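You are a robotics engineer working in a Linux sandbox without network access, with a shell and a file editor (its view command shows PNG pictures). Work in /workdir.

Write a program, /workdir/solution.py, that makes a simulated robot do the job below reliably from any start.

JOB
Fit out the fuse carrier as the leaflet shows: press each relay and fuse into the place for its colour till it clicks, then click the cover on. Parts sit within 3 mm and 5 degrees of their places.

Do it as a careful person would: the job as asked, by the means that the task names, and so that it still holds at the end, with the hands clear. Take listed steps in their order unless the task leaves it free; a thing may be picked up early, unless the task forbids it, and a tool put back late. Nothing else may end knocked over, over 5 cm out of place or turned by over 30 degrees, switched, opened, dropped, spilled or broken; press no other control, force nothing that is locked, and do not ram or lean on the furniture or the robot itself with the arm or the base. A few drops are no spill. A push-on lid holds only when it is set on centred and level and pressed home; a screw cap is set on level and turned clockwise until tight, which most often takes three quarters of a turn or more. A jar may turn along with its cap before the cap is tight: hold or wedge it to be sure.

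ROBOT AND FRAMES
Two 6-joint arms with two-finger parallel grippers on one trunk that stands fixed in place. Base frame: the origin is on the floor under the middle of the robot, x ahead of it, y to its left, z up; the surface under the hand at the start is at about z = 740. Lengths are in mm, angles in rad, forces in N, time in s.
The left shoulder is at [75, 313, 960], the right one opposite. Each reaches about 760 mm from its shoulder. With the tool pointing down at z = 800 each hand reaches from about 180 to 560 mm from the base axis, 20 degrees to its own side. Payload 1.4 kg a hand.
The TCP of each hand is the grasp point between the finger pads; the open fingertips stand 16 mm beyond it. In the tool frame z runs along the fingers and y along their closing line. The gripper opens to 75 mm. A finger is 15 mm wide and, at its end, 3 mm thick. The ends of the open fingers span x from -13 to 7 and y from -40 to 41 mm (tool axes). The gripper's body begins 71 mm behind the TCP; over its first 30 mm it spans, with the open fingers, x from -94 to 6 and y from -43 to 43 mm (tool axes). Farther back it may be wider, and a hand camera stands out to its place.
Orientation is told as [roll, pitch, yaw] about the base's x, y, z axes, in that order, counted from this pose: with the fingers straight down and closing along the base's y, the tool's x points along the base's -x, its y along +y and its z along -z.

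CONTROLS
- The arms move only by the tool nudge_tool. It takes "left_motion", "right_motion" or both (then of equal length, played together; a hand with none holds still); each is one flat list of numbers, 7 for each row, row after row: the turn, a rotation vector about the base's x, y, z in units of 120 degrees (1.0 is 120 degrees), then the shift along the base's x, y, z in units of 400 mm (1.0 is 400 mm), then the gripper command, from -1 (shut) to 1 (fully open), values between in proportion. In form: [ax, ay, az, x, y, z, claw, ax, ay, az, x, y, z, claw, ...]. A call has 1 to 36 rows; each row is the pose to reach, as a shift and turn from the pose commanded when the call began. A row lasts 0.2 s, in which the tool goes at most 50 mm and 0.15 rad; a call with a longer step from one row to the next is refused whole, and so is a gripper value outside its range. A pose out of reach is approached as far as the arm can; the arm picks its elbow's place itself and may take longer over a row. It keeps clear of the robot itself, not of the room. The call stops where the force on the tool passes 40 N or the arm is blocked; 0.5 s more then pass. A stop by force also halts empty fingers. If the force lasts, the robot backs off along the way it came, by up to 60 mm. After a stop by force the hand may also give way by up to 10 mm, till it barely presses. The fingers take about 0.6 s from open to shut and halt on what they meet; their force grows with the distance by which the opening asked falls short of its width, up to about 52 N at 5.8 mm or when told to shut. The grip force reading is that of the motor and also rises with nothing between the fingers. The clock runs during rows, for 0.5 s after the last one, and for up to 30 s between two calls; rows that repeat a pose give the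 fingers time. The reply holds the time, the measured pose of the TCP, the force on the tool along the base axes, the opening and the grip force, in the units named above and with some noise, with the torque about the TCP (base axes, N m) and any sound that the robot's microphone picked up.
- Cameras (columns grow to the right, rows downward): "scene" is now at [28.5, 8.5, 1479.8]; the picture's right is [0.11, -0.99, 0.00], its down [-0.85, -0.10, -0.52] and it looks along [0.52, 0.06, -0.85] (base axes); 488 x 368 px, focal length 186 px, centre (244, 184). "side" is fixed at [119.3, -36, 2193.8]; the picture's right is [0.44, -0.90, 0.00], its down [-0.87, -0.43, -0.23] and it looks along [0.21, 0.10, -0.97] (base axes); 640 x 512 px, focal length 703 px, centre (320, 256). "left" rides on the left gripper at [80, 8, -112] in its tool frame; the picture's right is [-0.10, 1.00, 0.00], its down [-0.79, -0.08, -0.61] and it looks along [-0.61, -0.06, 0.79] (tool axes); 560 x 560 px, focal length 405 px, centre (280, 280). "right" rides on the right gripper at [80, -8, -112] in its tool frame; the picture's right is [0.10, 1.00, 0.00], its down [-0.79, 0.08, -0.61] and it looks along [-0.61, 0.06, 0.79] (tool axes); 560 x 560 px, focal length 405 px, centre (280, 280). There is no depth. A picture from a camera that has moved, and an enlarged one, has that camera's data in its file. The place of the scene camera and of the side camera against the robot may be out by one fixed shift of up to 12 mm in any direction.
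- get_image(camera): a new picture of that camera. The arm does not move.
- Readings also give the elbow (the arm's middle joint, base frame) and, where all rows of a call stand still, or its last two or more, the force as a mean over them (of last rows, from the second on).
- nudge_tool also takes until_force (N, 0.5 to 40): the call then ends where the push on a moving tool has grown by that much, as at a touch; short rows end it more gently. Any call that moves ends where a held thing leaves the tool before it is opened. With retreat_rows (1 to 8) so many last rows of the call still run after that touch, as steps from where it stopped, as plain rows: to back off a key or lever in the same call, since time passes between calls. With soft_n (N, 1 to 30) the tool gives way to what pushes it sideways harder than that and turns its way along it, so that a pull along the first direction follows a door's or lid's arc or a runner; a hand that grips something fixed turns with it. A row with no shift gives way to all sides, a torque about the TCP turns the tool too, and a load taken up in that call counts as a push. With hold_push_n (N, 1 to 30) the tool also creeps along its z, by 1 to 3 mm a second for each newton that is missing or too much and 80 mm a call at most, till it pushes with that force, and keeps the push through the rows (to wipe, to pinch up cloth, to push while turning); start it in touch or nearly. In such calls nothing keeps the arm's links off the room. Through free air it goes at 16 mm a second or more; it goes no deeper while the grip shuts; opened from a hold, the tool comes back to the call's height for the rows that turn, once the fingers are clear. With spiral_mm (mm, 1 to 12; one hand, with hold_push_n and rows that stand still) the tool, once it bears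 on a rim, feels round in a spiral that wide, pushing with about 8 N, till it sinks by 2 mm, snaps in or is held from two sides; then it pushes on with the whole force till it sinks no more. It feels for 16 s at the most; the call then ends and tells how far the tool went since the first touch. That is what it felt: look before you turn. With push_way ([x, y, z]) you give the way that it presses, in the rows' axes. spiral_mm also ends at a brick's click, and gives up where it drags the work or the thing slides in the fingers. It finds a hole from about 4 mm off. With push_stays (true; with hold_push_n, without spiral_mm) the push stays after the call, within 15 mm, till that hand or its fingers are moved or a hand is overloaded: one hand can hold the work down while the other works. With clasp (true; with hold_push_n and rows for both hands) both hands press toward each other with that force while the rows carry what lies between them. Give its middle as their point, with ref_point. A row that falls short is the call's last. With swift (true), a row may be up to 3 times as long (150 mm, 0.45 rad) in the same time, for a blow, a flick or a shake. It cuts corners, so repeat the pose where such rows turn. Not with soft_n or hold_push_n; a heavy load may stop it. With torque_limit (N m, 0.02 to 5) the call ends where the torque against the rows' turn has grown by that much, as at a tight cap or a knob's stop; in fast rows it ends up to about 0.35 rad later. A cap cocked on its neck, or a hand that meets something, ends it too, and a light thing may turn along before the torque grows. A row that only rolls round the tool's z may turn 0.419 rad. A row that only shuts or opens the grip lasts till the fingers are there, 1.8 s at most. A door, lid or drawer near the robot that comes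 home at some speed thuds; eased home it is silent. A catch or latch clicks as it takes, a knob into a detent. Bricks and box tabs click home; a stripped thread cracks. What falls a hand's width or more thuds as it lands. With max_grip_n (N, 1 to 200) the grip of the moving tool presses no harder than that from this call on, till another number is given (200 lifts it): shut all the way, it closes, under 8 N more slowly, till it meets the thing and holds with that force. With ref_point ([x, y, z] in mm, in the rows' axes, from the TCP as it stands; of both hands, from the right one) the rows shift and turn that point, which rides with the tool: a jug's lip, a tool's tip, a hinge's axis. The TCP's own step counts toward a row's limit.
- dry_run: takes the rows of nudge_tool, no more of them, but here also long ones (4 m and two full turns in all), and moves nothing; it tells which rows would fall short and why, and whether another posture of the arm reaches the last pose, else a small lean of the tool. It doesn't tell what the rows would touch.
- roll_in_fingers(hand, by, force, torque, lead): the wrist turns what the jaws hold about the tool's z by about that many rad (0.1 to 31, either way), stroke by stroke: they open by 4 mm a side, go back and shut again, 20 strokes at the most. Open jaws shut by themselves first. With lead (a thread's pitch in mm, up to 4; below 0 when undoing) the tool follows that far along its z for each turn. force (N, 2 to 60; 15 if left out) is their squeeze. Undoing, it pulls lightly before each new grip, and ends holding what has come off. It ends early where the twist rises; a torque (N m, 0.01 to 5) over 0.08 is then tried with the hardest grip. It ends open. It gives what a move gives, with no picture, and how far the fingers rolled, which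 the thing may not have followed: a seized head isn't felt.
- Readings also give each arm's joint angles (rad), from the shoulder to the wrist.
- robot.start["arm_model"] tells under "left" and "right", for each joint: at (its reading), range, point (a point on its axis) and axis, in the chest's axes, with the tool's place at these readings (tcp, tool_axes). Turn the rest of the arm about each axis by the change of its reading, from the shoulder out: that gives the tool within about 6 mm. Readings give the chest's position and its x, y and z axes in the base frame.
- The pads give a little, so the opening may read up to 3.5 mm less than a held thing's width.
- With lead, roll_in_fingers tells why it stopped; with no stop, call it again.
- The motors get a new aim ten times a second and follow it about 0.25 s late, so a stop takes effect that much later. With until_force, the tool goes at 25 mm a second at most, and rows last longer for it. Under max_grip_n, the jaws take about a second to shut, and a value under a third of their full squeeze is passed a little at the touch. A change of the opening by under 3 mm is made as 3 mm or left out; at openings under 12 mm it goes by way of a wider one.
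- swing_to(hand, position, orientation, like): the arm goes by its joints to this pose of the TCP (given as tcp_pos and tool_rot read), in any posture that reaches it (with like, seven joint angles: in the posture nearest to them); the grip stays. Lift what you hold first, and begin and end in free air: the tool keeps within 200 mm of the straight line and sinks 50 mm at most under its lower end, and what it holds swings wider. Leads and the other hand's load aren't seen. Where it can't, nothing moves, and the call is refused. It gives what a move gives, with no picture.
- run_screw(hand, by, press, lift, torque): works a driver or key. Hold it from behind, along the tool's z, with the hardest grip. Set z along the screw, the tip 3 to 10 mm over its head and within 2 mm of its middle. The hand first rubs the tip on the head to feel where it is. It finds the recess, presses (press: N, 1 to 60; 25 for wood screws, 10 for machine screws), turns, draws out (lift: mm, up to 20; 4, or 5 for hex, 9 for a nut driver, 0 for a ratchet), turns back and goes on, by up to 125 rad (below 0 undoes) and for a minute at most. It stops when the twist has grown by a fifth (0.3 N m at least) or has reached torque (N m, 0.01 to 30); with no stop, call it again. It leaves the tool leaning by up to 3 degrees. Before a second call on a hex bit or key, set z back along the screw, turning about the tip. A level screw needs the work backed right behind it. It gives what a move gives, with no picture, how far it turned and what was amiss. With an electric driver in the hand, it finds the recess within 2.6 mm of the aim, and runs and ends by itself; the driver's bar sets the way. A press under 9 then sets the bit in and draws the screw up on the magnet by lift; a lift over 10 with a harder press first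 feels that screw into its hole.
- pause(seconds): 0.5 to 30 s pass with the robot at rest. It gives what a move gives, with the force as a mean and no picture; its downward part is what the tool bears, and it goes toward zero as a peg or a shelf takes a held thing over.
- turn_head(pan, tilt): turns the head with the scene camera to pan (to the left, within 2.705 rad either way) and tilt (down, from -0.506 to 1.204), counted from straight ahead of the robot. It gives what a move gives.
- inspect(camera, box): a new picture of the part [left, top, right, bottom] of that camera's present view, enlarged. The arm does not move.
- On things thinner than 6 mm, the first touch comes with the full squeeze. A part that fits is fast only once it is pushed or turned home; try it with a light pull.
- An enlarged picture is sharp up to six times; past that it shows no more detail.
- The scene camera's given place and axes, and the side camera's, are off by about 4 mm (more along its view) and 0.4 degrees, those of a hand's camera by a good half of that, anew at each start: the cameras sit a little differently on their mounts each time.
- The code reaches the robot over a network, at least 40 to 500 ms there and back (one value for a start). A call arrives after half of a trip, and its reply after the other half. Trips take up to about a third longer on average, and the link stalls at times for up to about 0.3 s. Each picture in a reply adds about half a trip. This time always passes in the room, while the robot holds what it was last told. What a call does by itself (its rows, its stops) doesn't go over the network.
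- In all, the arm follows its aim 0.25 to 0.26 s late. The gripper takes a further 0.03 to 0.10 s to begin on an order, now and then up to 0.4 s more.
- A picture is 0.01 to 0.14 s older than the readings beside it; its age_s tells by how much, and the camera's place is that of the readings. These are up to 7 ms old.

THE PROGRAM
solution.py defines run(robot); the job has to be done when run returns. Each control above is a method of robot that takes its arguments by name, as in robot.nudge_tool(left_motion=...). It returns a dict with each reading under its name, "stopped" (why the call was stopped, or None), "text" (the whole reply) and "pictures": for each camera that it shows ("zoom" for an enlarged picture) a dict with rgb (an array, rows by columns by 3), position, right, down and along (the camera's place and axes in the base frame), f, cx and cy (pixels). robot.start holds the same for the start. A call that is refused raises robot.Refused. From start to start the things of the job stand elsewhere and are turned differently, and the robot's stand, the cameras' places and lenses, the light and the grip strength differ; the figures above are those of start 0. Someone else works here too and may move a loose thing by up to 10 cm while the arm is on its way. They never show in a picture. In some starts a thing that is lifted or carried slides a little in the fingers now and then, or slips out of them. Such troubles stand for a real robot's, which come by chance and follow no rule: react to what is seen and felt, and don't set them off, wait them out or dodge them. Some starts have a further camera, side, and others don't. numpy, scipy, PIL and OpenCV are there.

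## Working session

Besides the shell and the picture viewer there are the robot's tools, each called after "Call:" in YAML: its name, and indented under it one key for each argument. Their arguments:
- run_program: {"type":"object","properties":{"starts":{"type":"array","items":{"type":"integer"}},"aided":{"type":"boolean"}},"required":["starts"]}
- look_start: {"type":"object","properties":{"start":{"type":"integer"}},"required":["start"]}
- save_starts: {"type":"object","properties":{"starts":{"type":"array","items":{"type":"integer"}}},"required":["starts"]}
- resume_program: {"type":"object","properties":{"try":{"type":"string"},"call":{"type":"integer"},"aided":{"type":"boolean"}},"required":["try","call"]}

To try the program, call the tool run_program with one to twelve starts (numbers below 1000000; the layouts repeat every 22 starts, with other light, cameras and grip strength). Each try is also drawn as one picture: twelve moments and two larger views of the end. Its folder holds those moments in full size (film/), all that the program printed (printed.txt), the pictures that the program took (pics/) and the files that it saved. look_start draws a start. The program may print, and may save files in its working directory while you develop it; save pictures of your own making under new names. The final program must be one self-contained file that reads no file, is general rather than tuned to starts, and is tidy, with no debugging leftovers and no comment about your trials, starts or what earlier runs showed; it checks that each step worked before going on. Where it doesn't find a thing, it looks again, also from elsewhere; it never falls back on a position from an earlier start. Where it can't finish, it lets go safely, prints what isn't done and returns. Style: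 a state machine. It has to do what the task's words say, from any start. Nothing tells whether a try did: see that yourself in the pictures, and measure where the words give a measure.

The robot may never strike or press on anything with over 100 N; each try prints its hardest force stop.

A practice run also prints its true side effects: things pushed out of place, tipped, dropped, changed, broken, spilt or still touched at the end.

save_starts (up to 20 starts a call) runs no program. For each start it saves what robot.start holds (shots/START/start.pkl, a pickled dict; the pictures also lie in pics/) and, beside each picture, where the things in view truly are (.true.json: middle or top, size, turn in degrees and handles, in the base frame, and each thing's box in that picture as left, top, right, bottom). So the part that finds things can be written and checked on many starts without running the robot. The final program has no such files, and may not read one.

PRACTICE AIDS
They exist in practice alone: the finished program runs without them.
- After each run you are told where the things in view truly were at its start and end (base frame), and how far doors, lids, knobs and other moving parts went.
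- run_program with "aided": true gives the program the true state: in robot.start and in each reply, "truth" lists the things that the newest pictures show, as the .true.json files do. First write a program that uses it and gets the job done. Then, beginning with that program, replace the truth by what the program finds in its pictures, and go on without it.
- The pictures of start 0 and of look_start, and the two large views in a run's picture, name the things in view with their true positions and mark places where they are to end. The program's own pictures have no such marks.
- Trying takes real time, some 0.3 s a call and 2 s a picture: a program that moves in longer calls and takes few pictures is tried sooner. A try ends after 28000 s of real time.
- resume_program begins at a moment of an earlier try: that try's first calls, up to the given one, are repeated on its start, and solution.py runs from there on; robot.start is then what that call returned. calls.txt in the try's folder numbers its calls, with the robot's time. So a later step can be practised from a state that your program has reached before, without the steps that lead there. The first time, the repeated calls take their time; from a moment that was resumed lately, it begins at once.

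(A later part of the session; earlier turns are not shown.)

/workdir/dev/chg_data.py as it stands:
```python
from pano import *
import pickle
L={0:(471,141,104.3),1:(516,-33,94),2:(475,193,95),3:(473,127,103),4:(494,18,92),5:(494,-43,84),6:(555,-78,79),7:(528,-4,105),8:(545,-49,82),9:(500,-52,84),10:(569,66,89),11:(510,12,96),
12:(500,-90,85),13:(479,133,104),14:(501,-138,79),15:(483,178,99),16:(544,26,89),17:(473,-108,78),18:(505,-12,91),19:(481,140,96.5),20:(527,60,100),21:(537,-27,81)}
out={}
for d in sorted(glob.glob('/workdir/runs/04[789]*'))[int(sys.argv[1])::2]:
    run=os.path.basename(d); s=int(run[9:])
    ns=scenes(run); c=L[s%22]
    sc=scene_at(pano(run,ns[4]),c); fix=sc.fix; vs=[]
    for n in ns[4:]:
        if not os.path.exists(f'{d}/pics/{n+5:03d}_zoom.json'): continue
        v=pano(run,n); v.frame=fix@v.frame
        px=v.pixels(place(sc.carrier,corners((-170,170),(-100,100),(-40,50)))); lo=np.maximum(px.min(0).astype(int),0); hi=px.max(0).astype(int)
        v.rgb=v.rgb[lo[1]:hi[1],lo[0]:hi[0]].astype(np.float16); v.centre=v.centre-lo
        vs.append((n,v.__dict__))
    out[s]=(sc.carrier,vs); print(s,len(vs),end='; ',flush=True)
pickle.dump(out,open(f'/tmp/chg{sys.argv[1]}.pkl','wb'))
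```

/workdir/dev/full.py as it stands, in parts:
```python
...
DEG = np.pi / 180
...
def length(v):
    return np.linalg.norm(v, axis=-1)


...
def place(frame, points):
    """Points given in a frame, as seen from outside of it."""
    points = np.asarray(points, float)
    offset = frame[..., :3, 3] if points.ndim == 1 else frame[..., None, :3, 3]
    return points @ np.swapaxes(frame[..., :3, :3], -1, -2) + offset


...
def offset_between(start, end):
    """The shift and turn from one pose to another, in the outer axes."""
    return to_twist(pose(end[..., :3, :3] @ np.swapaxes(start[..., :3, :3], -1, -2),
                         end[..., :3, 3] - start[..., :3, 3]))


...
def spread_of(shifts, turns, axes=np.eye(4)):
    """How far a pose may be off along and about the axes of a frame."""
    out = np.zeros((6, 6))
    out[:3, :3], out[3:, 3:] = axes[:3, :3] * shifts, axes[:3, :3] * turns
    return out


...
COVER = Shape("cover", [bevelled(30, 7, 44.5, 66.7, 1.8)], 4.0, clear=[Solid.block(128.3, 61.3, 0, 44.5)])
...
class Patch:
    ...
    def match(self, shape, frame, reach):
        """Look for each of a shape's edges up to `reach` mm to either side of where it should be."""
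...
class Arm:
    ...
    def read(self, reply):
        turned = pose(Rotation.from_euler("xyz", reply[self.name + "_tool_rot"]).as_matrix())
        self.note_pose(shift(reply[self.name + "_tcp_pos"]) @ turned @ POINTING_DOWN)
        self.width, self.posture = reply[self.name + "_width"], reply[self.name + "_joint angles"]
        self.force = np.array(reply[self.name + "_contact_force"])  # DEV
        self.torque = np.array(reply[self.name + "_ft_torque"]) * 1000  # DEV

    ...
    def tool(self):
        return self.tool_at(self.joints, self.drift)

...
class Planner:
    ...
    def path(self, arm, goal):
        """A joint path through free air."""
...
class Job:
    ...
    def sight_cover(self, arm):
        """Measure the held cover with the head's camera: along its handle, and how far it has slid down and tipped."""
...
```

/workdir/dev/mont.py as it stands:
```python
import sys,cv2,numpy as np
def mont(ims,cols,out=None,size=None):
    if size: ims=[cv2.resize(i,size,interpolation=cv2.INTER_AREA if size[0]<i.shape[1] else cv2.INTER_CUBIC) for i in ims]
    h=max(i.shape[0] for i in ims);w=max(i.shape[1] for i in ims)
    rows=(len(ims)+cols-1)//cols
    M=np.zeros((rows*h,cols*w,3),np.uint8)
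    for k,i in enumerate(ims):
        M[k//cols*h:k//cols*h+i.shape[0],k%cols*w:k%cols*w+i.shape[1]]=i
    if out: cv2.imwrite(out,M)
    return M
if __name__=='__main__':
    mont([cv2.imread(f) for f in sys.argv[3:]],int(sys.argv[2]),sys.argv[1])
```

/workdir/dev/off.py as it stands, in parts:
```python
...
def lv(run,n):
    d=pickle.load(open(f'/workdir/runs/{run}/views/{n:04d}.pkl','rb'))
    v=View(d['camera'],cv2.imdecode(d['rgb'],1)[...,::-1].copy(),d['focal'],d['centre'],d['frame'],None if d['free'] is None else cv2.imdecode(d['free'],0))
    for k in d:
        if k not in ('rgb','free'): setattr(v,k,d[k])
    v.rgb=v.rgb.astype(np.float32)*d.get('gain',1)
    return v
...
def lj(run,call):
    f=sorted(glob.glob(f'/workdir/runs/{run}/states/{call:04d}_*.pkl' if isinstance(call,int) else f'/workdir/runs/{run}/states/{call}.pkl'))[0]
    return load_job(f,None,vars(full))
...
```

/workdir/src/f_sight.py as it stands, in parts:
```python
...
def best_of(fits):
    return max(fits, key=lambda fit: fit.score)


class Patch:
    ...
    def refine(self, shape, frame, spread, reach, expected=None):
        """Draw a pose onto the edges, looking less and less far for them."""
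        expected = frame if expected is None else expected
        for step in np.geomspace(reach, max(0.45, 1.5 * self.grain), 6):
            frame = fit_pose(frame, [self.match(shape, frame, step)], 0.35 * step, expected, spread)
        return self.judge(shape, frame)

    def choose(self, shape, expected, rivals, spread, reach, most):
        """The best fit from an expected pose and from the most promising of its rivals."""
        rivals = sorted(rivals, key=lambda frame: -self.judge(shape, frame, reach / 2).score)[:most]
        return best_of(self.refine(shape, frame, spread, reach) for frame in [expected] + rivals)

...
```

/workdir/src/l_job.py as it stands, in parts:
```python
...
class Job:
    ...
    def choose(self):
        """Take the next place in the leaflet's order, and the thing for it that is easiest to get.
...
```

View /tmp/a.png

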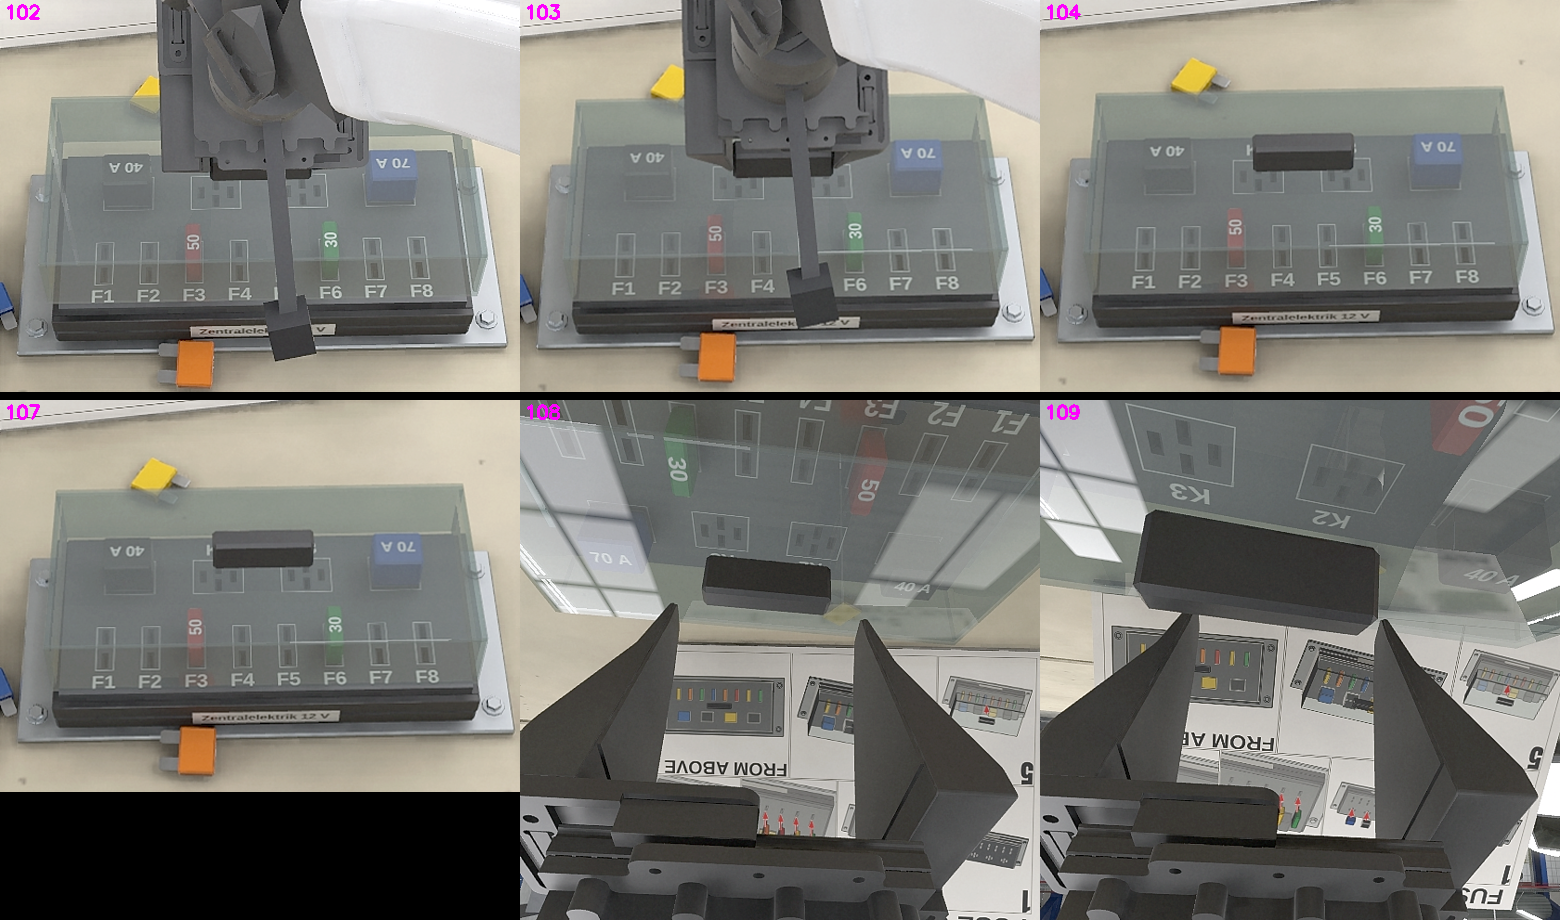

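```bash
cd /workdir/dev && cat > cov_data.py <<'E'
from off import *
import re,os
out=[]
for d in sorted(glob.glob('/workdir/runs/0[2-5]*')):
    run=os.path.basename(d)
    if not os.path.exists(d+'/log.txt') or not os.path.exists(d+'/views'): continue
    st=None; k=0
    for l in open(d+'/log.txt'):
        m=re.match(r'c(\d+) v(\d+) \S+ +(.*)',l)
        if not m: continue
        if m[3].startswith('STATE'): st=f"{int(m[1]):04d}_{m[3].split()[1]}"; k=0
        if m[3].startswith('head sees cover') and os.path.exists(f'{d}/views/{int(m[2]):04d}.pkl') and os.path.exists(f'{d}/states/{st}.pkl'):
            out.append((run,st,int(m[2]),k)); k+=1
pickle.dump(out,open('/tmp/cov.pkl','wb')); print(len(out))
E
python cov_data.py; cat > cov_test.py <<'E'
from off import *
def load(run,st,n):
    J=lj(run,st); v=lv(run,n)
    for a in J.rig.arms:
        for k in ('joints','drift','width','hold'): setattr(a,k,v.arms[a.name][k])
    T=[t for t in v.truth or [] if t['name']=='fuse cover']
    J.look_at=lambda *a:v
    return J,v,(T[0] if T else None)
if __name__=='__main__':
  for run,st,n,k in pickle.load(open('/tmp/cov.pkl','rb')):
    try: J,v,T=load(run,st,n)
    except Exception as e: continue
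    if not T: continue
    arm=J.holder; C=np.array([0,0,33.35]); f0=arm.tool@arm.hold; J.sight_cover(arm); f1=arm.tool@arm.hold
    tl=lambda f:np.degrees(np.arccos(min(f[2,2],1)))
    print(run,st[:8],k,'ax',abs(arm.hold[1,:3]).argmax(),'before',(place(f0,C)-T['centre']).round(1),f'{tl(f0):.0f}','after',(place(f1,C)-T['centre']).round(1),f'{tl(f1):.0f} true',T.get('tilt'),'<<<'*int(abs(tl(f1)-(T.get('tilt') or 0))>2 or length((place(f1,C)-T['centre'])[:2])>2.5))
E
python cov_test.py | sed 's/  */ /g'
```

```text
83
028_start11 1182_SET 0 ax 1 before [1.8 5. 1.2] 3 after [0.5 6. 1.1] 3 true 3 <<<
028_start12 1057_SET 0 ax 1 before [ 4.3 -1.2 -0.4] 0 after [ 4.3 -0.7 -0.5] 1 true 0 <<<
028_start13 0980_SET 0 ax 1 before [-4. 4.6 -0.5] 0 after [-5.4 3.1 -0.5] 3 true 3 <<<
028_start13 0991_PRE 0 ax 1 before [-6. -1.3 -4.7] 0 after [ -9.4 2.4 -12.6] 1 true 2 <<<
028_start13 1049_SET 0 ax 1 before [-4.4 1.9 0.3] 0 after [-5.5 3.1 0.3] 1 true 0 <<<
028_start4 0973_SET 0 ax 0 before [-4.6 -5.6 -1.1] 0 after [-5.3 -2.8 -1. ] 2 true 1 <<<
028_start7 1021_SET 0 ax 0 before [-1.2 -0.8 0.7] 0 after [-5.4 -1.9 0.8] 1 true 2 <<<
029_start15 1283_SET 0 ax 1 before [ 2. 1.1 -2.3] 0 after [ 1.6 1.7 -2.1] 1 true 0 
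029_start16 1195_SET 0 ax 0 before [-2.2 0.2 1.5] 1 after [-8.4 -0.3 1.5] 1 true 1 <<<
029_start17 1086_SET 0 ax 1 before [ 4. -2.9 -1.3] 0 after [ 3.3 -2.8 -1.3] 1 true 1 <<<
029_start18 1024_SET 0 ax 0 before [-4. -4.5 -0.9] 0 after [-8.4 -2.6 -0.9] 1 true 1 <<<
029_start19 0991_SET 0 ax 1 before [-9.6 8.3 5.6] 0 after [-9.9 5.3 1.6] 1 true 1 <<<
029_start19 0991_SET 1 ax 1 before [-8.6 5.8 0.8] 1 after [-10.1 4.8 0.8] 1 true 1 <<<
029_start19 0991_SET 2 ax 1 before [-10. 5.1 1.8] 0 after [-10.3 4.8 1.7] 1 true 1 <<<
029_start20 1065_SET 0 ax 0 before [ 5. -1.2 -0.1] 0 after [-0.3 -1.4 -0. ] 1 true 0 
030_start2 1062_SET 0 ax 1 before [6.2 5.5 1. ] 0 after [ 6.5 4.6 -2.9] 2 true 4 <<<
030_start21 0911_SET 0 ax 0 before [-0.4 2.1 3.2] 0 after [-3.8 2.6 3.2] 0 true 1 <<<
030_start25 0916_SET 0 ax 1 before [0.9 3.3 0.3] 0 after [ 1.3 -1.1 -0.1] 1 true 0 
030_start25 0916_SET 1 ax 1 before [-2.1 7. 1.5] 1 after [ 0. -1.4 1. ] 1 true 2 
030_start25 0916_SET 2 ax 1 before [-1.9 0.4 1.3] 0 after [-0.9 -1.5 1.1] 1 true 1 
030_start25 0916_SET 3 ax 1 before [-4.9 1.6 5.4] 1 after [-1. -2.3 1.2] 1 true 1 <<<
030_start25 0916_SET 4 ax 1 before [-6.2 4.1 4.2] 1 after [-1. -2.4 0. ] 1 true 1 <<<
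030_start25 0916_SET 5 ax 1 before [-3.5 1.7 3.6] 1 after [ 0.7 -1.1 -0.6] 1 true 1 
030_start27 1257_SET 0 ax 0 before [ 2.5 2.1 -1.9] 0 after [-0.2 3.4 -1.6] 1 true 0 <<<
030_start28 1149_SET 0 ax 0 before [-2.9 -4.5 -0.1] 0 after [-5. -2.9 -0.1] 1 true 0 <<<
030_start28 1149_SET 1 ax 0 before [-5.4 -3.4 -0.6] 0 after [-4.8 -3.3 -0.5] 0 true 1 <<<
030_start36 1037_SET 0 ax 1 before [-7.9 -4.7 -1.1] 1 after [-7.3 -3.5 -1.1] 1 true 0 <<<
031_start31 1063_SET 0 ax 1 before [-3.2 0.5 -0.1] 1 after [-3.9 -0.5 -0.4] 1 true 1 <<<
032_start27 1032_SET 0 ax 0 before [ 3.5 0.5 -1.1] 0 after [-0.5 2.5 -0.8] 0 true 0 <<<
032_start33 1047_SET 0 ax 0 before [2.2 4.9 0.6] 0 after [ 0.7 4.7 -3.3] 1 true 0 <<<
032_start33 1047_SET 1 ax 0 before [-1.1 3.2 -0.1] 1 after [-1.4 4.7 -0.1] 1 true 2 <<<
032_start5 0959_SET 0 ax 0 before [ 2.9 -2.7 -1.4] 0 after [-1.7 -1. -1.2] 1 true 0 
032_start8 1493_SET 0 ax 1 before [ 0. 5.7 -0.4] 0 after [-0.5 2.7 -0.6] 0 true 0 <<<
033_start24 1623_SET 0 ax 1 before [ 8. 1.8 -1.4] 0 after [ 7.3 0.7 -1.4] 4 true 4 <<<
033_start24 1623_SET 1 ax 1 before [6.1 1.2 1.7] 0 after [5.8 0.7 1.6] 1 true 2 <<<
033_start26 1201_SET 0 ax 0 before [-3.3 -3.5 -0.8] 0 after [-4.6 -1.6 -0.8] 1 true 0 <<<
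035_start22 1275_SET 0 ax 1 before [ 2.7 3.4 -0.6] 0 after [ 1.8 3.4 -0.6] 0 true 0 <<<
035_start29 1172_SET 0 ax 1 before [-2.1 -6.3 -0.5] 4 after [-5.1 0.1 -0.7] 4 true 4 <<<
035_start30 1601_SET 0 ax 1 before [0.7 8.1 0.7] 0 after [-0.5 3.5 0.4] 0 true 1 <<<
035_start32 1355_SET 0 ax 0 before [ 1.5 -0.7 -0.3] 0 after [-0.4 0.2 -0.3] 1 true 0 
035_start34 1349_SET 0 ax 1 before [ 5.1 -4. 0.2] 0 after [ 3.9 -2. 0.6] 0 true 0 <<<
035_start34 1349_SET 1 ax 1 before [ 3.8 -1.9 0.5] 1 after [ 3.3 -0.9 0.6] 2 true 1 <<<
035_start35 1408_SET 0 ax 0 before [-3.6 4.4 1.3] 1 after [-8.5 4. 1.3] 1 true 1 <<<
035_start35 1408_SET 1 ax 0 before [-10.6 2.7 1.3] 1 after [-8.2 3.2 1.2] 1 true 2 <<<
037_start104 1079_SET 0 ax 0 before [-5.4 -0.5 1.1] 0 after [-8.1 1.9 -2.8] 1 true 0 <<<
043_start110 1038_SET 0 ax 1 before [-3.9 21. 1.3] 0 after [-0.8 3.2 1. ] 1 true 0 <<<
043_start110 1038_SET 1 ax 1 before [-5.7 15.8 2.3] 1 after [-2.2 3.4 1.8] 1 true 1 <<<
043_start110 1038_SET 2 ax 1 before [-5.6 15.4 1.1] 1 after [-3. 2.1 1.2] 1 true 2 <<<
043_start110 1038_SET 3 ax 1 before [-4.9 14.4 1.2] 0 after [-0.7 2.8 1.1] 2 true 2 <<<
043_start110 1074_PRE 0 ax 1 before [-0.9 13.4 -0.1] 1 after [-0.2 2.9 -0.4] 2 true 2 <<<
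043_start110 1570_SET 0 ax 1 before [ 0.2 2.3 -0.4] 0 after [-0.2 3.5 -0.3] 1 true 0 <<<
043_start208 0943_SET 0 ax 1 before [ 2.4 -13.2 4.1] 22 after [-0.2 0.3 -4.7] 16 true 1 <<<
043_start208 0943_SET 1 ax 1 before [-1.1 1. 8.9] 0 after [-1.3 -3.1 0.5] 2 true 3 <<<
043_start208 0943_SET 2 ax 1 before [-4.2 -2.3 1.5] 1 after [-1.3 -3. 1.2] 1 true 1 <<<
043_start235 1013_SET 0 ax 1 before [ 2.6 6.4 -0.8] 1 after [ 2.8 6.3 -0.6] 1 true 0 <<<
043_start242 1453_SET 0 ax 1 before [ 1.4 3.1 -0.5] 0 after [ 0.7 2.9 -0.4] 1 true 0 <<<
043_start248 1157_SET 0 ax 0 before [-1.7 -3.8 -1.8] 0 after [-6.5 -2. -1.9] 1 true 0 <<<
043_start287 0939_SET 0 ax 1 before [-0.5 4.1 -1.2] 1 after [-0.6 3.2 -1. ] 1 true 0 <<<
045_start10 0890_SET 0 ax 0 before [ 1.4 -4.3 -0.9] 0 after [-0.2 -4. -8.7] 7 true 0 <<<
045_start120 0871_SET 0 ax 0 before [ 0.8 -2.6 -0.9] 0 after [-1.4 -2.7 -0.9] 1 true 0 <<<
045_start120 0871_SET 1 ax 0 before [-6.9 -2.5 3.7] 1 after [-3.9 -2.6 3.8] 1 true 0 <<<
045_start120 0871_SET 2 ax 0 before [-6. -1.5 4.1] 0 after [-5.1 -2.1 4.3] 1 true 0 <<<
045_start120 0871_SET 3 ax 0 before [-8.3 -2.4 4.8] 1 after [-4.2 -2.6 4.9] 1 true 0 <<<
045_start120 0871_SET 4 ax 0 before [-9.4 -0.8 5. ] 0 after [-5.2 -1.7 5.2] 1 true 0 <<<
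045_start120 0871_SET 5 ax 0 before [-10.2 -2. 6.5] 1 after [-3.1 -2. 2.6] 0 true 0 <<<
045_start120 0984_SET 0 ax 0 before [ 1.8 -2.9 1.4] 1 after [ 3.6 -0.6 -6.6] 1 true 1 <<<
045_start32 0919_SET 0 ax 0 before [ 2.5 0.6 -0.6] 0 after [-0.9 0.6 -0.5] 1 true 0 
046_start110 0145_SET 0 ax 1 before [-0.2 7. 0.8] 0 after [-0.7 3.6 0.5] 1 true 1 <<<
046_start120 0134_SET 0 ax 1 before [ 1.1 -6.2 -1.9] 1 after [-1.3 -2. -1.4] 0 true 1 
046_start120 0134_SET 1 ax 1 before [-1.9 -1.9 -1.6] 0 after [-0.7 -2.7 -1.3] 0 true 1 <<<
046_start13 0127_SET 0 ax 0 before [-1.1 3.5 -0.6] 0 after [-5.8 3.9 -0.6] 1 true 1 <<<
046_start19 0124_SET 0 ax 1 before [-7.8 4.7 0.1] 0 after [-9.2 5.1 0.5] 1 true 0 <<<
046_start208 0149_SET 0 ax 1 before [ 3.1 -2.7 1.4] 1 after [-1.1 -3.3 1.1] 1 true 1 <<<
046_start208 0149_SET 1 ax 1 before [-2.9 0.7 1. ] 0 after [-1.3 -3.2 0.9] 1 true 2 <<<
046_start208 0149_SET 2 ax 1 before [-1.5 -2.3 0.5] 1 after [-0.2 -2.7 0.6] 1 true 0 <<<
046_start24 0334_SET 0 ax 1 before [ 6.2 7.8 -8.5] 0 after [10.2 5.1 -8.5] 2 true 2 <<<
046_start25 0127_SET 0 ax 1 before [ 0.5 3.9 -0.2] 0 after [ 1.2 -0.8 -0.3] 1 true 0 
046_start35 0130_SET 0 ax 0 before [-3.5 4.8 0.3] 0 after [-7.8 4.2 0.3] 1 true 1 <<<
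053_start10 0469_SET 0 ax 0 before [ 3. -5.1 -1.2] 1 after [ 0.4 -2.3 -1.2] 1 true 1 
053_start12 0468_SET 0 ax 1 before [ 4.4 1.2 -0.8] 0 after [ 3.8 -0.2 -0.5] 1 true 0 <<<
053_start18 0459_SET 0 ax 0 before [-6.5 -2.4 -1.4] 0 after [-11.6 -2.1 -1.3] 7 true 0 <<<
053_start18 0468_PRE 0 ax 0 before [-12.7 -1.6 -0.9] 0 after [-7.4 -1.8 -0.8] 3 true 4 <<<
053_start21 0479_SET 0 ax 0 before [ 1.1 2.2 -0.6] 0 after [-0.8 4. -4.5] 0 true 1 <<<
```

```bash
cd /workdir/dev && cat > cov_c.py <<'E'
from cov_test import *
exec(open('chg_data.py').read().split('out={}')[0].split('import pickle')[1])
C=np.array([0,0,33.35]); tl=lambda f:np.degrees(np.arccos(min(f[2,2],1)))
def err(J,run,T,f):
    c=L[int(run[9:])%22]; return place(f,C)-J.scene.carrier[:3,3]-(np.array(T['centre'])-(*c[:2],780))
def cases():
  for run,st,n,k in pickle.load(open('/tmp/cov.pkl','rb')):
    try: J,v,T=load(run,st,n)
    except Exception as e: continue
    if T: yield run,st,k,J,v,T
if __name__=='__main__':
  E=[]
  for run,st,k,J,v,T in cases():
    fits=[]; full.best_of=lambda fs:(fits.extend(fs),max(fits,key=lambda f:f.score))[1]
    arm=J.holder; f0=arm.tool@arm.hold; J.sight_cover(arm); f1=arm.tool@arm.hold; e=err(J,run,T,f1); E.append(np.r_[e,tl(f1)-T['tilt']])
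    if abs(e).max()>2.2 or abs(E[-1][3])>2:
        print(run,st[:8],k,'ax',abs(arm.hold[1,:3]).argmax(),'before',err(J,run,T,f0).round(1),f'{tl(f0):.0f}','after',e.round(1),f'{tl(f1):.0f} true',T['tilt'],'h',T['centre'][2]-813)
        seen=[]
        for f in sorted(fits,key=lambda f:-f.score):
            x=np.r_[err(J,run,T,f.frame),tl(f.frame)]
            if all(abs(x-y).max()>1.5 for y in seen) and len(seen)<4: seen.append(x); print(f'    {f.score:.0f} {f.support:.2f}',x.round(0),end='')
        print()
  print(len(E),np.median(E,0),np.median(np.abs(E),0))
E
python cov_c.py | sed 's/  */ /g'
```

```text
028_start13 0991_PRE 0 ax 1 before [-1.8 -4.5 -5.5] 0 after [ -5.2 -0.8 -13.5] 1 true 2 h -4.0
 218 0.65 [ -5. -1. -14. 1.] 214 0.62 [ -5. -3. -14. 1.] 213 0.56 [ -1. -19. -14. 1.] 204 0.58 [-5. -2. -9. 2.]
029_start20 1065_SET 0 ax 0 before [ 2.5 -1. -0.4] 0 after [-2.7 -1.1 -0.4] 1 true 0 h 15.0
 156 0.83 [-3. -1. -0. 1.] 150 0.77 [-0. -0. -4. 2.] 150 0.77 [ 2. 1. -8. 3.] 148 0.76 [ 2. 1. -8. 1.]
030_start2 1062_SET 0 ax 1 before [0.8 2.4 0.6] 0 after [ 1.2 1.4 -3.3] 2 true 4 h 14.0
 223 0.71 [ 1. 1. -3. 2.] 222 0.70 [-1. 1. 1. 3.] 220 0.67 [ 3. 2. -7. 2.] 219 0.66 [-1. -1. 1. 4.]
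030_start21 0911_SET 0 ax 0 before [-0.4 -0.6 2.8] 0 after [-3.8 -0.1 2.8] 0 true 1 h 9.0
 89 0.82 [-4. -0. 3. 0.] 87 0.70 [-8. 4. -5. 4.] 87 0.80 [ 1. 1. -5. 1.] 87 0.73 [-9. 2. -1. 7.]
030_start25 0916_SET 1 ax 1 before [-4.6 8.2 1.5] 1 after [-2.5 -0.2 1.1] 1 true 2 h 14.0
 255 0.80 [-2. -0. 1. 1.] 250 0.77 [-1. -0. -2. 0.] 232 0.72 [-1. -7. 1. 1.] 229 0.72 [ 1. -6. -2. 1.]
030_start25 0916_SET 2 ax 1 before [-4.4 1.6 1.4] 0 after [-3.4 -0.3 1.2] 1 true 1 h 7.0
 246 0.74 [-3. -0. 1. 1.] 237 0.70 [-1. -0. -2. 1.] 231 0.66 [-5. 8. 1. 0.] 224 0.62 [-5. 4. 1. 0.]
030_start25 0916_SET 3 ax 1 before [-7.4 2.8 5.4] 1 after [-3.5 -1.1 1.3] 1 true 1 h 4.0
 256 0.79 [-4. -1. 1. 1.] 246 0.73 [-6. -3. 5. 1.] 241 0.71 [-6. -1. 5. 1.] 235 0.69 [-5. -6. 5. 1.]
030_start25 0916_SET 4 ax 1 before [-8.6 5.3 4.3] 1 after [-3.5 -1.2 0.1] 1 true 1 h 3.0
 248 0.74 [-3. -1. 0. 1.] 242 0.73 [-4. -1. 4. 2.] 234 0.66 [-6. -1. 4. 1.] 230 0.66 [-5. -0. 4. 1.]
030_start28 1149_SET 0 ax 0 before [-0.2 -0.9 -0.2] 0 after [-2.3 0.7 -0.2] 1 true 0 h 12.0
 214 0.82 [-2. 1. -0. 1.] 203 0.75 [ 1. 1. -4. 2.] 199 0.72 [ 3. 2. -8. 1.] 196 0.69 [ 3. 1. -8. 3.]
032_start33 1047_SET 0 ax 0 before [1.1 0.7 0.6] 0 after [-0.3 0.5 -3.3] 1 true 0 h 14.0
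 102 0.79 [-0. 1. -3. 1.] 102 0.79 [-2. -0. 1. 1.] 99 0.76 [ 2. 1. -7. 1.] 97 0.68 [-3. 1. -7. 7.]
032_start33 1047_SET 1 ax 0 before [-2.1 -1. 0. ] 1 after [-2.5 0.5 -0. ] 1 true 2 h 11.0
 108 0.80 [-2. 0. -0. 1.] 104 0.76 [-0. 1. -4. 1.] 103 0.74 [ 2. 2. -8. 2.] 94 0.58 [-7. 1. -8. 3.]
032_start5 0959_SET 0 ax 0 before [ 2.2 -1.1 -1.2] 0 after [-2.4 0.5 -1. ] 1 true 0 h 15.0
 205 0.70 [-2. 1. -1. 1.] 195 0.65 [-3. 1. -1. 5.] 194 0.62 [ 0. 2. -5. 4.] 192 0.61 [ 2. 2. -9. 5.]
035_start35 1408_SET 0 ax 0 before [2.4 0.5 0.5] 1 after [-2.4 0.1 0.5] 1 true 1 h 11.0
 85 0.74 [-2. 0. 1. 1.] 82 0.69 [-1. 2. -3. 2.] 81 0.67 [ 1. 3. -7. 3.] 77 0.63 [ 2. 3. -8. 0.]
035_start35 1408_SET 1 ax 0 before [-4.6 -1.2 0.4] 1 after [-2.2 -0.7 0.4] 1 true 2 h 9.0
 95 0.80 [-2. -1. 0. 1.] 94 0.78 [-0. 1. -4. 0.] 87 0.64 [-7. -3. 1. 6.] 85 0.62 [-8. -2. 0. 4.]
037_start104 1079_SET 0 ax 0 before [ 2.3 -1.9 0.9] 0 after [-0.4 0.5 -3. ] 1 true 0 h 12.0
 96 0.91 [-0. 1. -3. 1.] 93 0.88 [-3. -1. 1. 0.] 92 0.86 [ 2. 2. -7. 3.] 88 0.74 [-2. 2. -7. 6.]
043_start110 1038_SET 1 ax 1 before [-6.4 12.4 1.9] 1 after [-2.8 -0.1 1.4] 1 true 1 h 6.0
 229 0.91 [-3. -0. 1. 1.] 229 0.91 [-1. 0. -2. 0.] 216 0.81 [-4. 5. 2. 0.] 207 0.77 [-2. 3. -2. 1.]
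043_start110 1038_SET 2 ax 1 before [-6.2 11.9 0.7] 1 after [-3.7 -1.4 0.8] 1 true 2 h 8.0
 214 0.78 [-4. -1. 1. 1.] 202 0.70 [-5. 3. 1. 1.] 191 0.63 [-7. 10. 1. 2.] 187 0.62 [-6. 7. 1. 1.]
043_start208 0943_SET 0 ax 1 before [ 1.4 -10.9 4.3] 22 after [-1.2 2.6 -4.5] 16 true 1 h 6.0
 205 0.49 [-1. 3. -4. 16.] 201 0.49 [ 2. 3. -4. 16.] 200 0.51 [ 5. 2. -4. 16.] 197 0.48 [-1. 3. 4. 16.]
043_start208 0943_SET 1 ax 1 before [-2.1 3.3 9.1] 0 after [-2.3 -0.7 0.7] 2 true 3 h 2.0
 280 0.88 [-2. -1. 1. 2.] 261 0.79 [-5. -1. 5. 1.] 251 0.74 [-2. 2. 1. 2.] 245 0.71 [-5. 2. 5. 2.]
043_start208 0943_SET 2 ax 1 before [-5.1 0.1 1.7] 1 after [-2.3 -0.6 1.4] 1 true 1 h 4.0
 272 0.86 [-2. -1. 1. 1.] 250 0.71 [-6. -1. 2. 0.] 245 0.72 [-2. 3. 2. 1.] 238 0.70 [-2. 6. 2. 1.]
043_start248 1157_SET 0 ax 0 before [ 1.3 -0.3 -1.8] 0 after [-3.5 1.4 -1.9] 1 true 0 h 15.0
 209 0.76 [-4. 1. -2. 1.] 202 0.70 [-3. 1. -2. 5.] 201 0.71 [ 2. 2. -10. 2.] 195 0.66 [-1. 1. -6. 2.]
045_start10 0890_SET 0 ax 0 before [ 0.7 -1.3 -0.8] 0 after [-0.9 -1.1 -8.6] 7 true 0 h 16.0
 201 0.74 [-1. -1. -9. 7.] 198 0.73 [-4. -1. -5. 6.] 191 0.77 [-1. -0. -1. 1.] 188 0.74 [ 2. -1. -5. 2.]
045_start120 0871_SET 1 ax 0 before [-7. -0.4 3.5] 1 after [-4. -0.5 3.7] 1 true 0 h 7.0
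 189 0.81 [-4. -0. 4. 1.] 185 0.77 [-1. -1. -0. 2.] 182 0.75 [-1. -1. -0. 0.] 180 0.58 [-13. -1. -4. 1.]
045_start120 0871_SET 2 ax 0 before [-6.1 0.7 4. ] 0 after [-5.2 0. 4.2] 1 true 0 h 7.0
 191 0.82 [-5. 0. 4. 1.] 187 0.78 [-2. -0. -0. 1.] 184 0.76 [ 1. -1. -4. 2.] 182 0.60 [-12. -0. -4. 2.]
045_start120 0871_SET 3 ax 0 before [-8.4 -0.2 4.7] 1 after [-4.3 -0.5 4.8] 1 true 0 h 6.0
 188 0.80 [-4. -0. 5. 1.] 181 0.75 [-1. -1. 1. 2.] 179 0.56 [-13. -1. -3. 3.] 176 0.57 [-12. -1. 1. 6.]
045_start120 0871_SET 4 ax 0 before [-9.5 1.3 4.9] 0 after [-5.2 0.5 5.1] 1 true 0 h 8.0
 185 0.78 [-5. 0. 5. 1.] 183 0.75 [-2. 0. 1. 1.] 180 0.57 [-14. 0. -3. 6.] 178 0.55 [-14. 0. -3. 4.]
045_start120 0871_SET 5 ax 0 before [-10.3 0.2 6.4] 1 after [-3.2 0.1 2.5] 0 true 0 h 3.0
 181 0.76 [-3. 0. 3. 0.] 180 0.75 [-6. 0. 6. 1.] 179 0.57 [-15. 0. -2. 5.] 176 0.65 [-11. 1. 6. 5.]
045_start120 0984_SET 0 ax 0 before [ 1.7 -0.7 1.2] 1 after [ 3.5 1.6 -6.7] 1 true 1 h 13.0
 109 0.87 [ 4. 2. -7. 1.] 108 0.86 [-2. -1. 1. 1.] 108 0.86 [ 1. 0. -3. 1.] 76 0.51 [ 1. -1. 1. 1.]
046_start24 0334_SET 0 ax 1 before [-1.2 6.3 -8.4] 0 after [ 2.9 3.6 -8.4] 2 true 2 h 22.0
 249 0.63 [ 3. 4. -8. 2.] 245 0.60 [ 3. 1. -8. 1.] 243 0.55 [ -1. 4. -16. 1.] 242 0.53 [ -3. 2. -13. 0.]
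053_start18 0459_SET 0 ax 0 before [-0.1 -0.9 -1.7] 0 after [-5.2 -0.5 -1.5] 7 true 0 h 16.0
 182 0.69 [-5. -1. -2. 7.] 181 0.74 [-1. -0. -2. 1.] 179 0.69 [-5. -0. -2. 3.] 175 0.66 [ -1. 1. -10. 4.]
053_start21 0479_SET 0 ax 0 before [ 1. -0.5 -0.9] 0 after [-1. 1.3 -4.9] 0 true 1 h 16.0
 122 0.82 [-1. 1. -5. 0.] 121 0.68 [-8. 4. -9. 5.] 121 0.81 [ 2. 2. -9. 1.] 120 0.79 [ 2. 2. -9. 2.]
83 [-1.39 -0.09 -0.5 0.16] [1.47 0.52 0.95 0.62]
```

```bash
cd /workdir && dev/lg 053_start21 445 500 | cut -c1-170; grep -h "sits cover" runs/0[2-5]*/log.txt | awk '{$1=$2=$3="";print}' | grep False | sort | uniq | cut -c1-100 | head -30; grep -h "sits cover" runs/0[2-5]*/log.txt | grep -c True; cd dev; python - <<'E'
from off import *
v=lv('053_start18',107); print([t for t in v.truth if 'cover' in t['name']])
E
sed -n 1,30p ../src/a_geometry.py; grep -n "def grid" -A4 ../src/a_geometry.py; grep -n "\.choose(" ../src/*.py
```

```text
c446 v98 620s   shades K1 0.14
c446 v98 620s TRUE after K1 [576.0, 52.0, 788.0] y81.0 t0 K4 [551.0, -114.0, 789.0] y81.0 t0 F3 [518.0, 19.0, 785.0] y81.0 t0 F6 [505.0, -64.0, 785.0] y81.0 t1
c446 v98 620s STATE APPROACH cover t=703
c446 v98 620s   reach right dark [ 732.65 -403.19 795.97] 72.00 [-54.]
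c449 v99 625s   seen 0.70 0.92 0.51 [ 2.56 -2.59 1.71 -0.13 -0.02 1.54] 1.42
c449 v99 625s STATE GRASP cover t=716
c450 v99 626s   settle [-0.42 1.12 0.22]
c451 v99 628s   at grasp [ 0.17 -1.33 1.76 -0.01 -0.29 0.09] [-2.8 0.1 -0.4] 1.14
c453 v99 631s   lifted 0.00 [-6.33 1.07 26.33] [ 0.7 0.6 -2.6]
c453 v99 631s STATE DECIDE cover t=725
c453 v99 631s   held [0] [-54.28] [0.81] [ 0. -4.77 53.88] 1.45
c453 v99 631s STATE SET_IN cover t=725
c454 v99 633s   TEXT heard: thud
c454 v99 633s   stopped right stopped in row 5 (right hand): the held thing left the tool; the commanded pose is now the measured one
c454 v99 633s SETBACK stopped in row 5 (right hand): the held thing left the tool; the commanded pose is now the measured one
c454 v99 633s STATE RECOVER cover t=728
c455 v99 634s STATE CHECK cover t=729
c458 v100 638s   sits cover False 0.37 0.73 1.00 [ 0. -0. -2.31 0.49 -0.02 0.31]
c458 v100 638s STATE CHOOSE cover t=734
c471 v102 646s   shades K1 0.14
c471 v102 646s TRUE after K1 [576.0, 52.0, 788.0] y81.0 t0 K4 [551.0, -114.0, 789.0] y81.0 t0 F3 [518.0, 19.0, 785.0] y81.0 t0 F6 [505.0, -64.0, 785.0] y81.0 t1
c471 v102 646s STATE APPROACH cover t=734
c471 v102 646s   reach right dark [ 686.75 -406.09 795.97] 72.00 [-48.]
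c474 v103 650s   seen 0.79 0.92 0.51 [ 1.87 -2.51 1.44 -0.33 0.06 -0.01] 0.61
c474 v103 650s STATE GRASP cover t=746
c475 v103 651s   settle [-0.79 0.04 -1.09]
c476 v103 652s   settle [-0.4 0.25 1.03]
c477 v103 653s   at grasp [-1.26 -1.62 -0.59 0.2 0.31 -0.15] [-2.5 0.3 -0.4] 0.66
c479 v103 657s   lifted 0.00 [-5.56 1.13 25.9 ] [ 0. -0.3 -2.7]
c479 v103 657s STATE DECIDE cover t=757
c479 v103 657s   held [0] [-47.71] [0.86] [ 0. -2.97 50.94] 1.22
c479 v103 657s STATE SET_IN cover t=757
c483 v104 665s   head sees cover 0.82 0.38 [-1.56 2.12 -3.96 0.58 -0.6 -0.08] [-3. -4.25 10.74 -0.01 0.01 -3.14]
c484 v104 667s   settle [-4.04 -0.15 -2.88]
c485 v104 668s   settle [-1.25 1.42 0.22]
c486 v104 669s   settle [0.05 1.15 0.58]
c487 v104 672s   landed 2.76 [-1. 0.02 5.24] [-0.1 -0.7 -1.3]
c488 v104 675s   borne 10.13 [ 0.22 1.9 -2.13] [-0.6 0.7 -2.3]
c488 v104 675s STATE PRESS cover t=775
c489 v104 680s   TEXT heard: snap
c489 v104 680s   push 22.00 1 [-0.82 1.26 -4.14 0.81 -0.03 -0.4 ] [-1. -0.9 -3.3]
c491 v104 682s STATE CHECK cover t=784
c494 v105 686s   sits cover True 0.81 0.98 1.00 [-0.01 0. -1.08 0. -0.04 -0.14]
c494 v105 686s STATE CHOOSE cover t=791
c494 v105 686s STATE FINISH cover t=791
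   sits cover False 0.31 0.67 1.00 [ 0. -0. -2.58 -0.09 0.07 0.01]
   sits cover False 0.31 0.67 1.00 [-0. -0. -2.57 -0.15 0.03 -0.03]
   sits cover False 0.32 0.67 1.00 [ 0. -0. -2.57 -0.24 0. -0.08]
   sits cover False 0.32 0.67 1.00 [ 0. -0. -2.57 -0.31 -0.02 -0.13]
   sits cover False 0.32 0.67 1.00 [ 0. -0. -2.59 -0.14 0.06 -0.02]
   sits cover False 0.32 0.67 1.00 [-0. -0. -2.53 -0.48 -0.05 -0.23]
   sits cover False 0.34 0.78 1.00 [ 0. -0. 5.35 -0.04 -1.1 0.01]
   sits cover False 0.37 0.73 1.00 [ 0. -0. -2.31 0.49 -0.02 0.31]
   sits cover False 0.38 0.63 1.00 [ 0. 0. 5.07 -0.59 -1.49 -0.2 ]
   sits cover False 0.41 0.58 1.00 [-0. 0. -3.39 -1.28 0.76 -0.89]
   sits cover False 0.42 0.58 1.00 [-0. 0.01 -3.49 -1.28 0.82 -0.89]
   sits cover False 0.59 0.96 1.00 [ 0. -0.01 9.81 -0.04 1.58 -0.01]
   sits cover False 0.59 0.96 1.00 [ 0. -0.02 9.8 0.04 1.58 0.05]
   sits cover False 0.59 0.97 1.00 [ 0. -0.01 9.79 -0.01 1.57 0.02]
   sits cover False 0.59 0.97 1.00 [ 0. -0.01 9.86 -0.09 1.54 -0.04]
   sits cover False 0.60 0.97 1.00 [ 0. 0.02 10.01 -0.33 1.38 -0.23]
   sits cover False 0.60 0.97 1.00 [ 0. 0.02 9.99 -0.37 1.37 -0.25]
   sits cover False 0.61 0.97 1.00 [ 0.01 -0.02 9.05 -0.05 2.21 -0.01]
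   sits cover False 0.62 0.00 0.60 [ 0.72 -0.06 2.07 -1.95 -0.43 -1.38]
   sits cover False 0.65 0.97 1.00 [ 0. -0.01 8.51 -0.05 2.69 -0.01]
   sits cover False 0.68 0.98 1.00 [-0. -0. 3. -1.62 -1.52 0.09]
   sits cover False 0.68 0.98 1.00 [-0.01 0. 3.08 -1.62 -1.58 0.07]
   sits cover False 0.69 0.98 1.00 [-0.01 0.01 3.04 -1.74 -1.58 0.01]
   sits cover False 0.69 0.98 1.00 [-0.01 0.01 3.05 -1.77 -1.6 -0.02]
   sits cover False 0.75 0.97 1.00 [-0.01 0.02 7.46 -0.34 3.61 -0.17]
   sits cover False 0.75 0.97 1.00 [-0.01 0.02 7.47 -0.39 3.6 -0.21]
   sits cover False 0.77 1.00 0.53 [-0.12 0.27 3.17 -1.1 -1.91 -0.48]
   sits cover False 0.78 0.97 1.00 [-0.02 -0. -1.57 0.14 0.47 0.01]
   sits cover False 0.80 0.98 1.00 [ 0.01 0.03 5.41 -1.55 1.33 0.43]
57
[{'name': 'fuse cover', 'centre': [514.0, -11.0, 809.0], 'size': [257.0, 123.0, 67.0], 'yaw': 91.0, 'tilt': 4, 'foot_top_z': [772.0, 847.0]}]
"""Fit out a fuse carrier with two arms: relays, then fuses, then the cover.

The print on the carrier serves as the target on which both arms and the head
camera are calibrated. A part that lies on its side is picked up by one hand
and taken over from its top by the other, which sets it into its place under
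the eye of its own camera and presses it home.

Lengths are in mm and angles in rad. A pose is a 4 x 4 matrix.
"""
import contextlib
import itertools
from collections import Counter
from dataclasses import dataclass, field, replace
from enum import Enum, auto

import cv2
import numpy as np
from scipy.ndimage import grey_erosion, map_coordinates
from scipy.optimize import least_squares
from scipy.spatial import ConvexHull
from scipy.spatial.distance import cdist
from scipy.spatial.transform import Rotation

# ---------------------------------------------------------------- geometry

EX, EY, EZ = np.eye(3)
DEG = np.pi / 180


def unit(v):
97:def grid(*values):
98-    """All combinations of the given values, one array for each argument."""
99-    return [g.ravel() for g in np.meshgrid(*values, indexing="ij")]
100-
101-
../src/l_job.py:175:        fit = patch.choose(COVER, frame, rivals, spread_of((3, 3, 0.3), (0.02, 0.01, 0.02), grip), 3.0, 8)
../src/l_job.py:220:            return patch.choose(shape, tool @ arm.hold, rivals, spread, 2.0, 2 + len(angles))
```

```bash
cd /workdir && grep -l "sits cover False 0.78" runs/0[2-5]*/log.txt | while read f; do echo $f; grep -B22 "sits cover False 0.78" $f | grep -v "path" | cut -c1-130; done; python - <<'E'
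import re
def sub(f,a,b):
    s=open(f).read(); assert s.count(a)==1,(f,a,s.count(a)); open(f,'w').write(s.replace(a,b))
F,J,K,L='src/f_sight.py','src/j_scene.py','src/k_planner.py','src/l_job.py'
sub(F,'''    def choose(self, shape, expected, rivals, spread, reach, most):
        """The best fit from an expected pose and from the most promising of its rivals."""''','''    def weigh(self, shape, expected, rivals, spread, reach, most):
        """The fits from an expected pose and from the most promising of its rivals."""''')
sub(F,'''        return best_of(self.refine(shape, frame, spread, reach) for frame in [expected] + rivals)''','''        return [self.refine(shape, frame, spread, reach) for frame in [expected] + rivals]''')
sub(L,'''return patch.choose(shape, tool @ arm.hold, rivals, spread, 2.0, 2 + len(angles))''','''return best_of(patch.weigh(shape, tool @ arm.hold, rivals, spread, 2.0, 2 + len(angles)))''')
sub(L,'''        fit = patch.choose(COVER, frame, rivals, spread_of((3, 3, 0.3), (0.02, 0.01, 0.02), grip), 3.0, 8)
''','''
        def merit(fit):   # a drop, and a roll about its length, are hard to see, so they take clear evidence
            change = offset_between(frame, fit.frame)
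            return fit.score - abs(change[2]) - 1.5 * abs(change[3:] @ frame[:3, 0]) / DEG

        fit = max(patch.weigh(COVER, frame, rivals, spread_of((3, 3, 0.3), (0.02, 0.01, 0.02), grip), 3, 8), key=merit)
''')
E
python build.py lib; cd dev; sed -i 's/fits=\[\]; full.best_of=.*/fits=[]/' cov_c.py; python cov_c.py | sed 's/  */ /g' | grep -v '^$'
```

```text
runs/025_start5/log.txt
c1212 v301 1512s   settle [-0.14 -1.51 -3.85]
c1213 v301 1513s   landed 5.13 [0.78 0.04 2.87] [ 1.9 0.7 -2. ]
c1214 v301 1516s   borne 6.23 [ 1.56 -0.65 1.77] [-0.3 0. -0.3]
c1214 v301 1516s STATE PRESS cover t=2004
c1215 v301 1520s   push 22.00 0 [ 1.72 -1.27 0.52 0.12 -0.75 0.29] [-3. -0.9 -1.5]
c1216 v301 1525s   push 32.00 0 [ 2.18 -1.25 -0.18 0.06 -0.68 0.18] [-3. -1.6 -0.6]
c1217 v301 1528s   stopped right stopped in row 17 (right hand): the force on the tool passed its limit at 41 N (the readings are 
c1217 v301 1528s   push 42.00 0 [ 1.55 -1.38 -1.32 -0.16 -0.78 0.2 ] [-1.5 1.9 2.7]
c1218 v302 1529s   hold right 59.70 0.51 0.98 0.37 [ 3.12 -0.35 -2.93 0.15 -0.01 -0.5 ]
c1219 v303 1530s   carrier right 68 191 [ 0.21 -2.14 -0.8 -0.17 0.07 -0.16]
c1220 v304 1531s   head sees cover 0.53 0.65 [-0.7 -0.56 0. 0. -0. -1.21] [-0.11 1.37 -5.88 -0.01 -0.03 3.14]
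c1220 v304 1531s   no click 4.28
c1222 v304 1533s STATE CHECK cover t=2023
c1225 v305 1536s   sits cover False 0.80 0.98 1.00 [ 0.01 0.03 5.41 -1.55 1.33 0.43]
c1225 v305 1536s STATE PRESS_AGAIN cover t=2029
c1227 v305 1539s   settle [-0.26 0.14 -0.54]
c1229 v305 1542s   stopped right stopped in row 12 (right hand): the force on the tool passed its limit at 44 N (the readings are 
c1229 v305 1542s   push 22.00 0 [-2.73 0.06 -5.5 -0.11 0.98 0.03] [-1. -1. 2.1]
c1231 v305 1544s STATE CHECK cover t=2046
c1234 v306 1547s   sits cover False 0.78 0.97 1.00 [-0.02 -0. -1.57 0.14 0.47 0.01]
028_start13 0991_PRE 0 ax 1 before [-1.8 -4.5 -5.5] 0 after [ -5.2 -0.8 -13.5] 1 true 2 h -4.0
029_start20 1065_SET 0 ax 0 before [ 2.5 -1. -0.4] 0 after [-2.7 -1.1 -0.4] 1 true 0 h 15.0
030_start21 0911_SET 0 ax 0 before [-0.4 -0.6 2.8] 0 after [-3.9 -0.1 2.8] 0 true 1 h 9.0
030_start25 0916_SET 1 ax 1 before [-4.6 8.2 1.5] 1 after [-2.5 -0.2 1.1] 1 true 2 h 14.0
030_start25 0916_SET 2 ax 1 before [-4.4 1.6 1.4] 0 after [-3.4 -0.3 1.2] 1 true 1 h 7.0
030_start25 0916_SET 3 ax 1 before [-7.4 2.8 5.4] 1 after [-3.5 -1.1 1.3] 1 true 1 h 4.0
030_start25 0916_SET 4 ax 1 before [-8.6 5.3 4.3] 1 after [-3.5 -1.2 0.1] 1 true 1 h 3.0
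030_start28 1149_SET 0 ax 0 before [-0.2 -0.9 -0.2] 0 after [-2.3 0.7 -0.2] 1 true 0 h 12.0
032_start33 1047_SET 0 ax 0 before [1.1 0.7 0.6] 0 after [-2.5 -0.1 0.6] 1 true 0 h 14.0
032_start33 1047_SET 1 ax 0 before [-2.1 -1. 0. ] 1 after [-2.5 0.5 -0. ] 1 true 2 h 11.0
032_start5 0959_SET 0 ax 0 before [ 2.2 -1.1 -1.2] 0 after [-2.4 0.5 -1. ] 1 true 0 h 15.0
035_start35 1408_SET 0 ax 0 before [2.4 0.5 0.5] 1 after [-2.4 0.1 0.5] 1 true 1 h 11.0
035_start35 1408_SET 1 ax 0 before [-4.6 -1.2 0.4] 1 after [-2.2 -0.7 0.4] 1 true 2 h 9.0
037_start104 1079_SET 0 ax 0 before [ 2.3 -1.9 0.9] 0 after [-3.1 -0.6 1. ] 0 true 0 h 12.0
043_start110 1038_SET 1 ax 1 before [-6.4 12.4 1.9] 1 after [-2.8 -0.1 1.4] 1 true 1 h 6.0
043_start110 1038_SET 2 ax 1 before [-6.2 11.9 0.7] 1 after [-3.7 -1.4 0.8] 1 true 2 h 8.0
043_start208 0943_SET 0 ax 1 before [ 1.4 -10.9 4.3] 22 after [-1.3 3.2 3.6] 16 true 1 h 6.0
043_start208 0943_SET 1 ax 1 before [-2.1 3.3 9.1] 0 after [-2.3 -0.7 0.7] 2 true 3 h 2.0
043_start208 0943_SET 2 ax 1 before [-5.1 0.1 1.7] 1 after [-2.3 -0.6 1.4] 1 true 1 h 4.0
043_start248 1157_SET 0 ax 0 before [ 1.3 -0.3 -1.8] 0 after [-3.5 1.4 -1.9] 1 true 0 h 15.0
045_start120 0871_SET 1 ax 0 before [-7. -0.4 3.5] 1 after [-4. -0.5 3.7] 1 true 0 h 7.0
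045_start120 0871_SET 2 ax 0 before [-6.1 0.7 4. ] 0 after [-5.2 0. 4.2] 1 true 0 h 7.0
045_start120 0871_SET 3 ax 0 before [-8.4 -0.2 4.7] 1 after [-4.3 -0.5 4.8] 1 true 0 h 6.0
045_start120 0871_SET 4 ax 0 before [-9.5 1.3 4.9] 0 after [-5.2 0.5 5.1] 1 true 0 h 8.0
045_start120 0871_SET 5 ax 0 before [-10.3 0.2 6.4] 1 after [-6.1 0.5 6.3] 1 true 0 h 3.0
046_start24 0334_SET 0 ax 1 before [-1.2 6.3 -8.4] 0 after [ 2.9 3.6 -8.4] 2 true 2 h 22.0
053_start21 0479_SET 0 ax 0 before [ 1. -0.5 -0.9] 0 after [-1. 1.3 -4.9] 0 true 1 h 16.0
83 [-1.47 -0.13 -0.32 0.16] [1.47 0.48 0.86 0.62]
```

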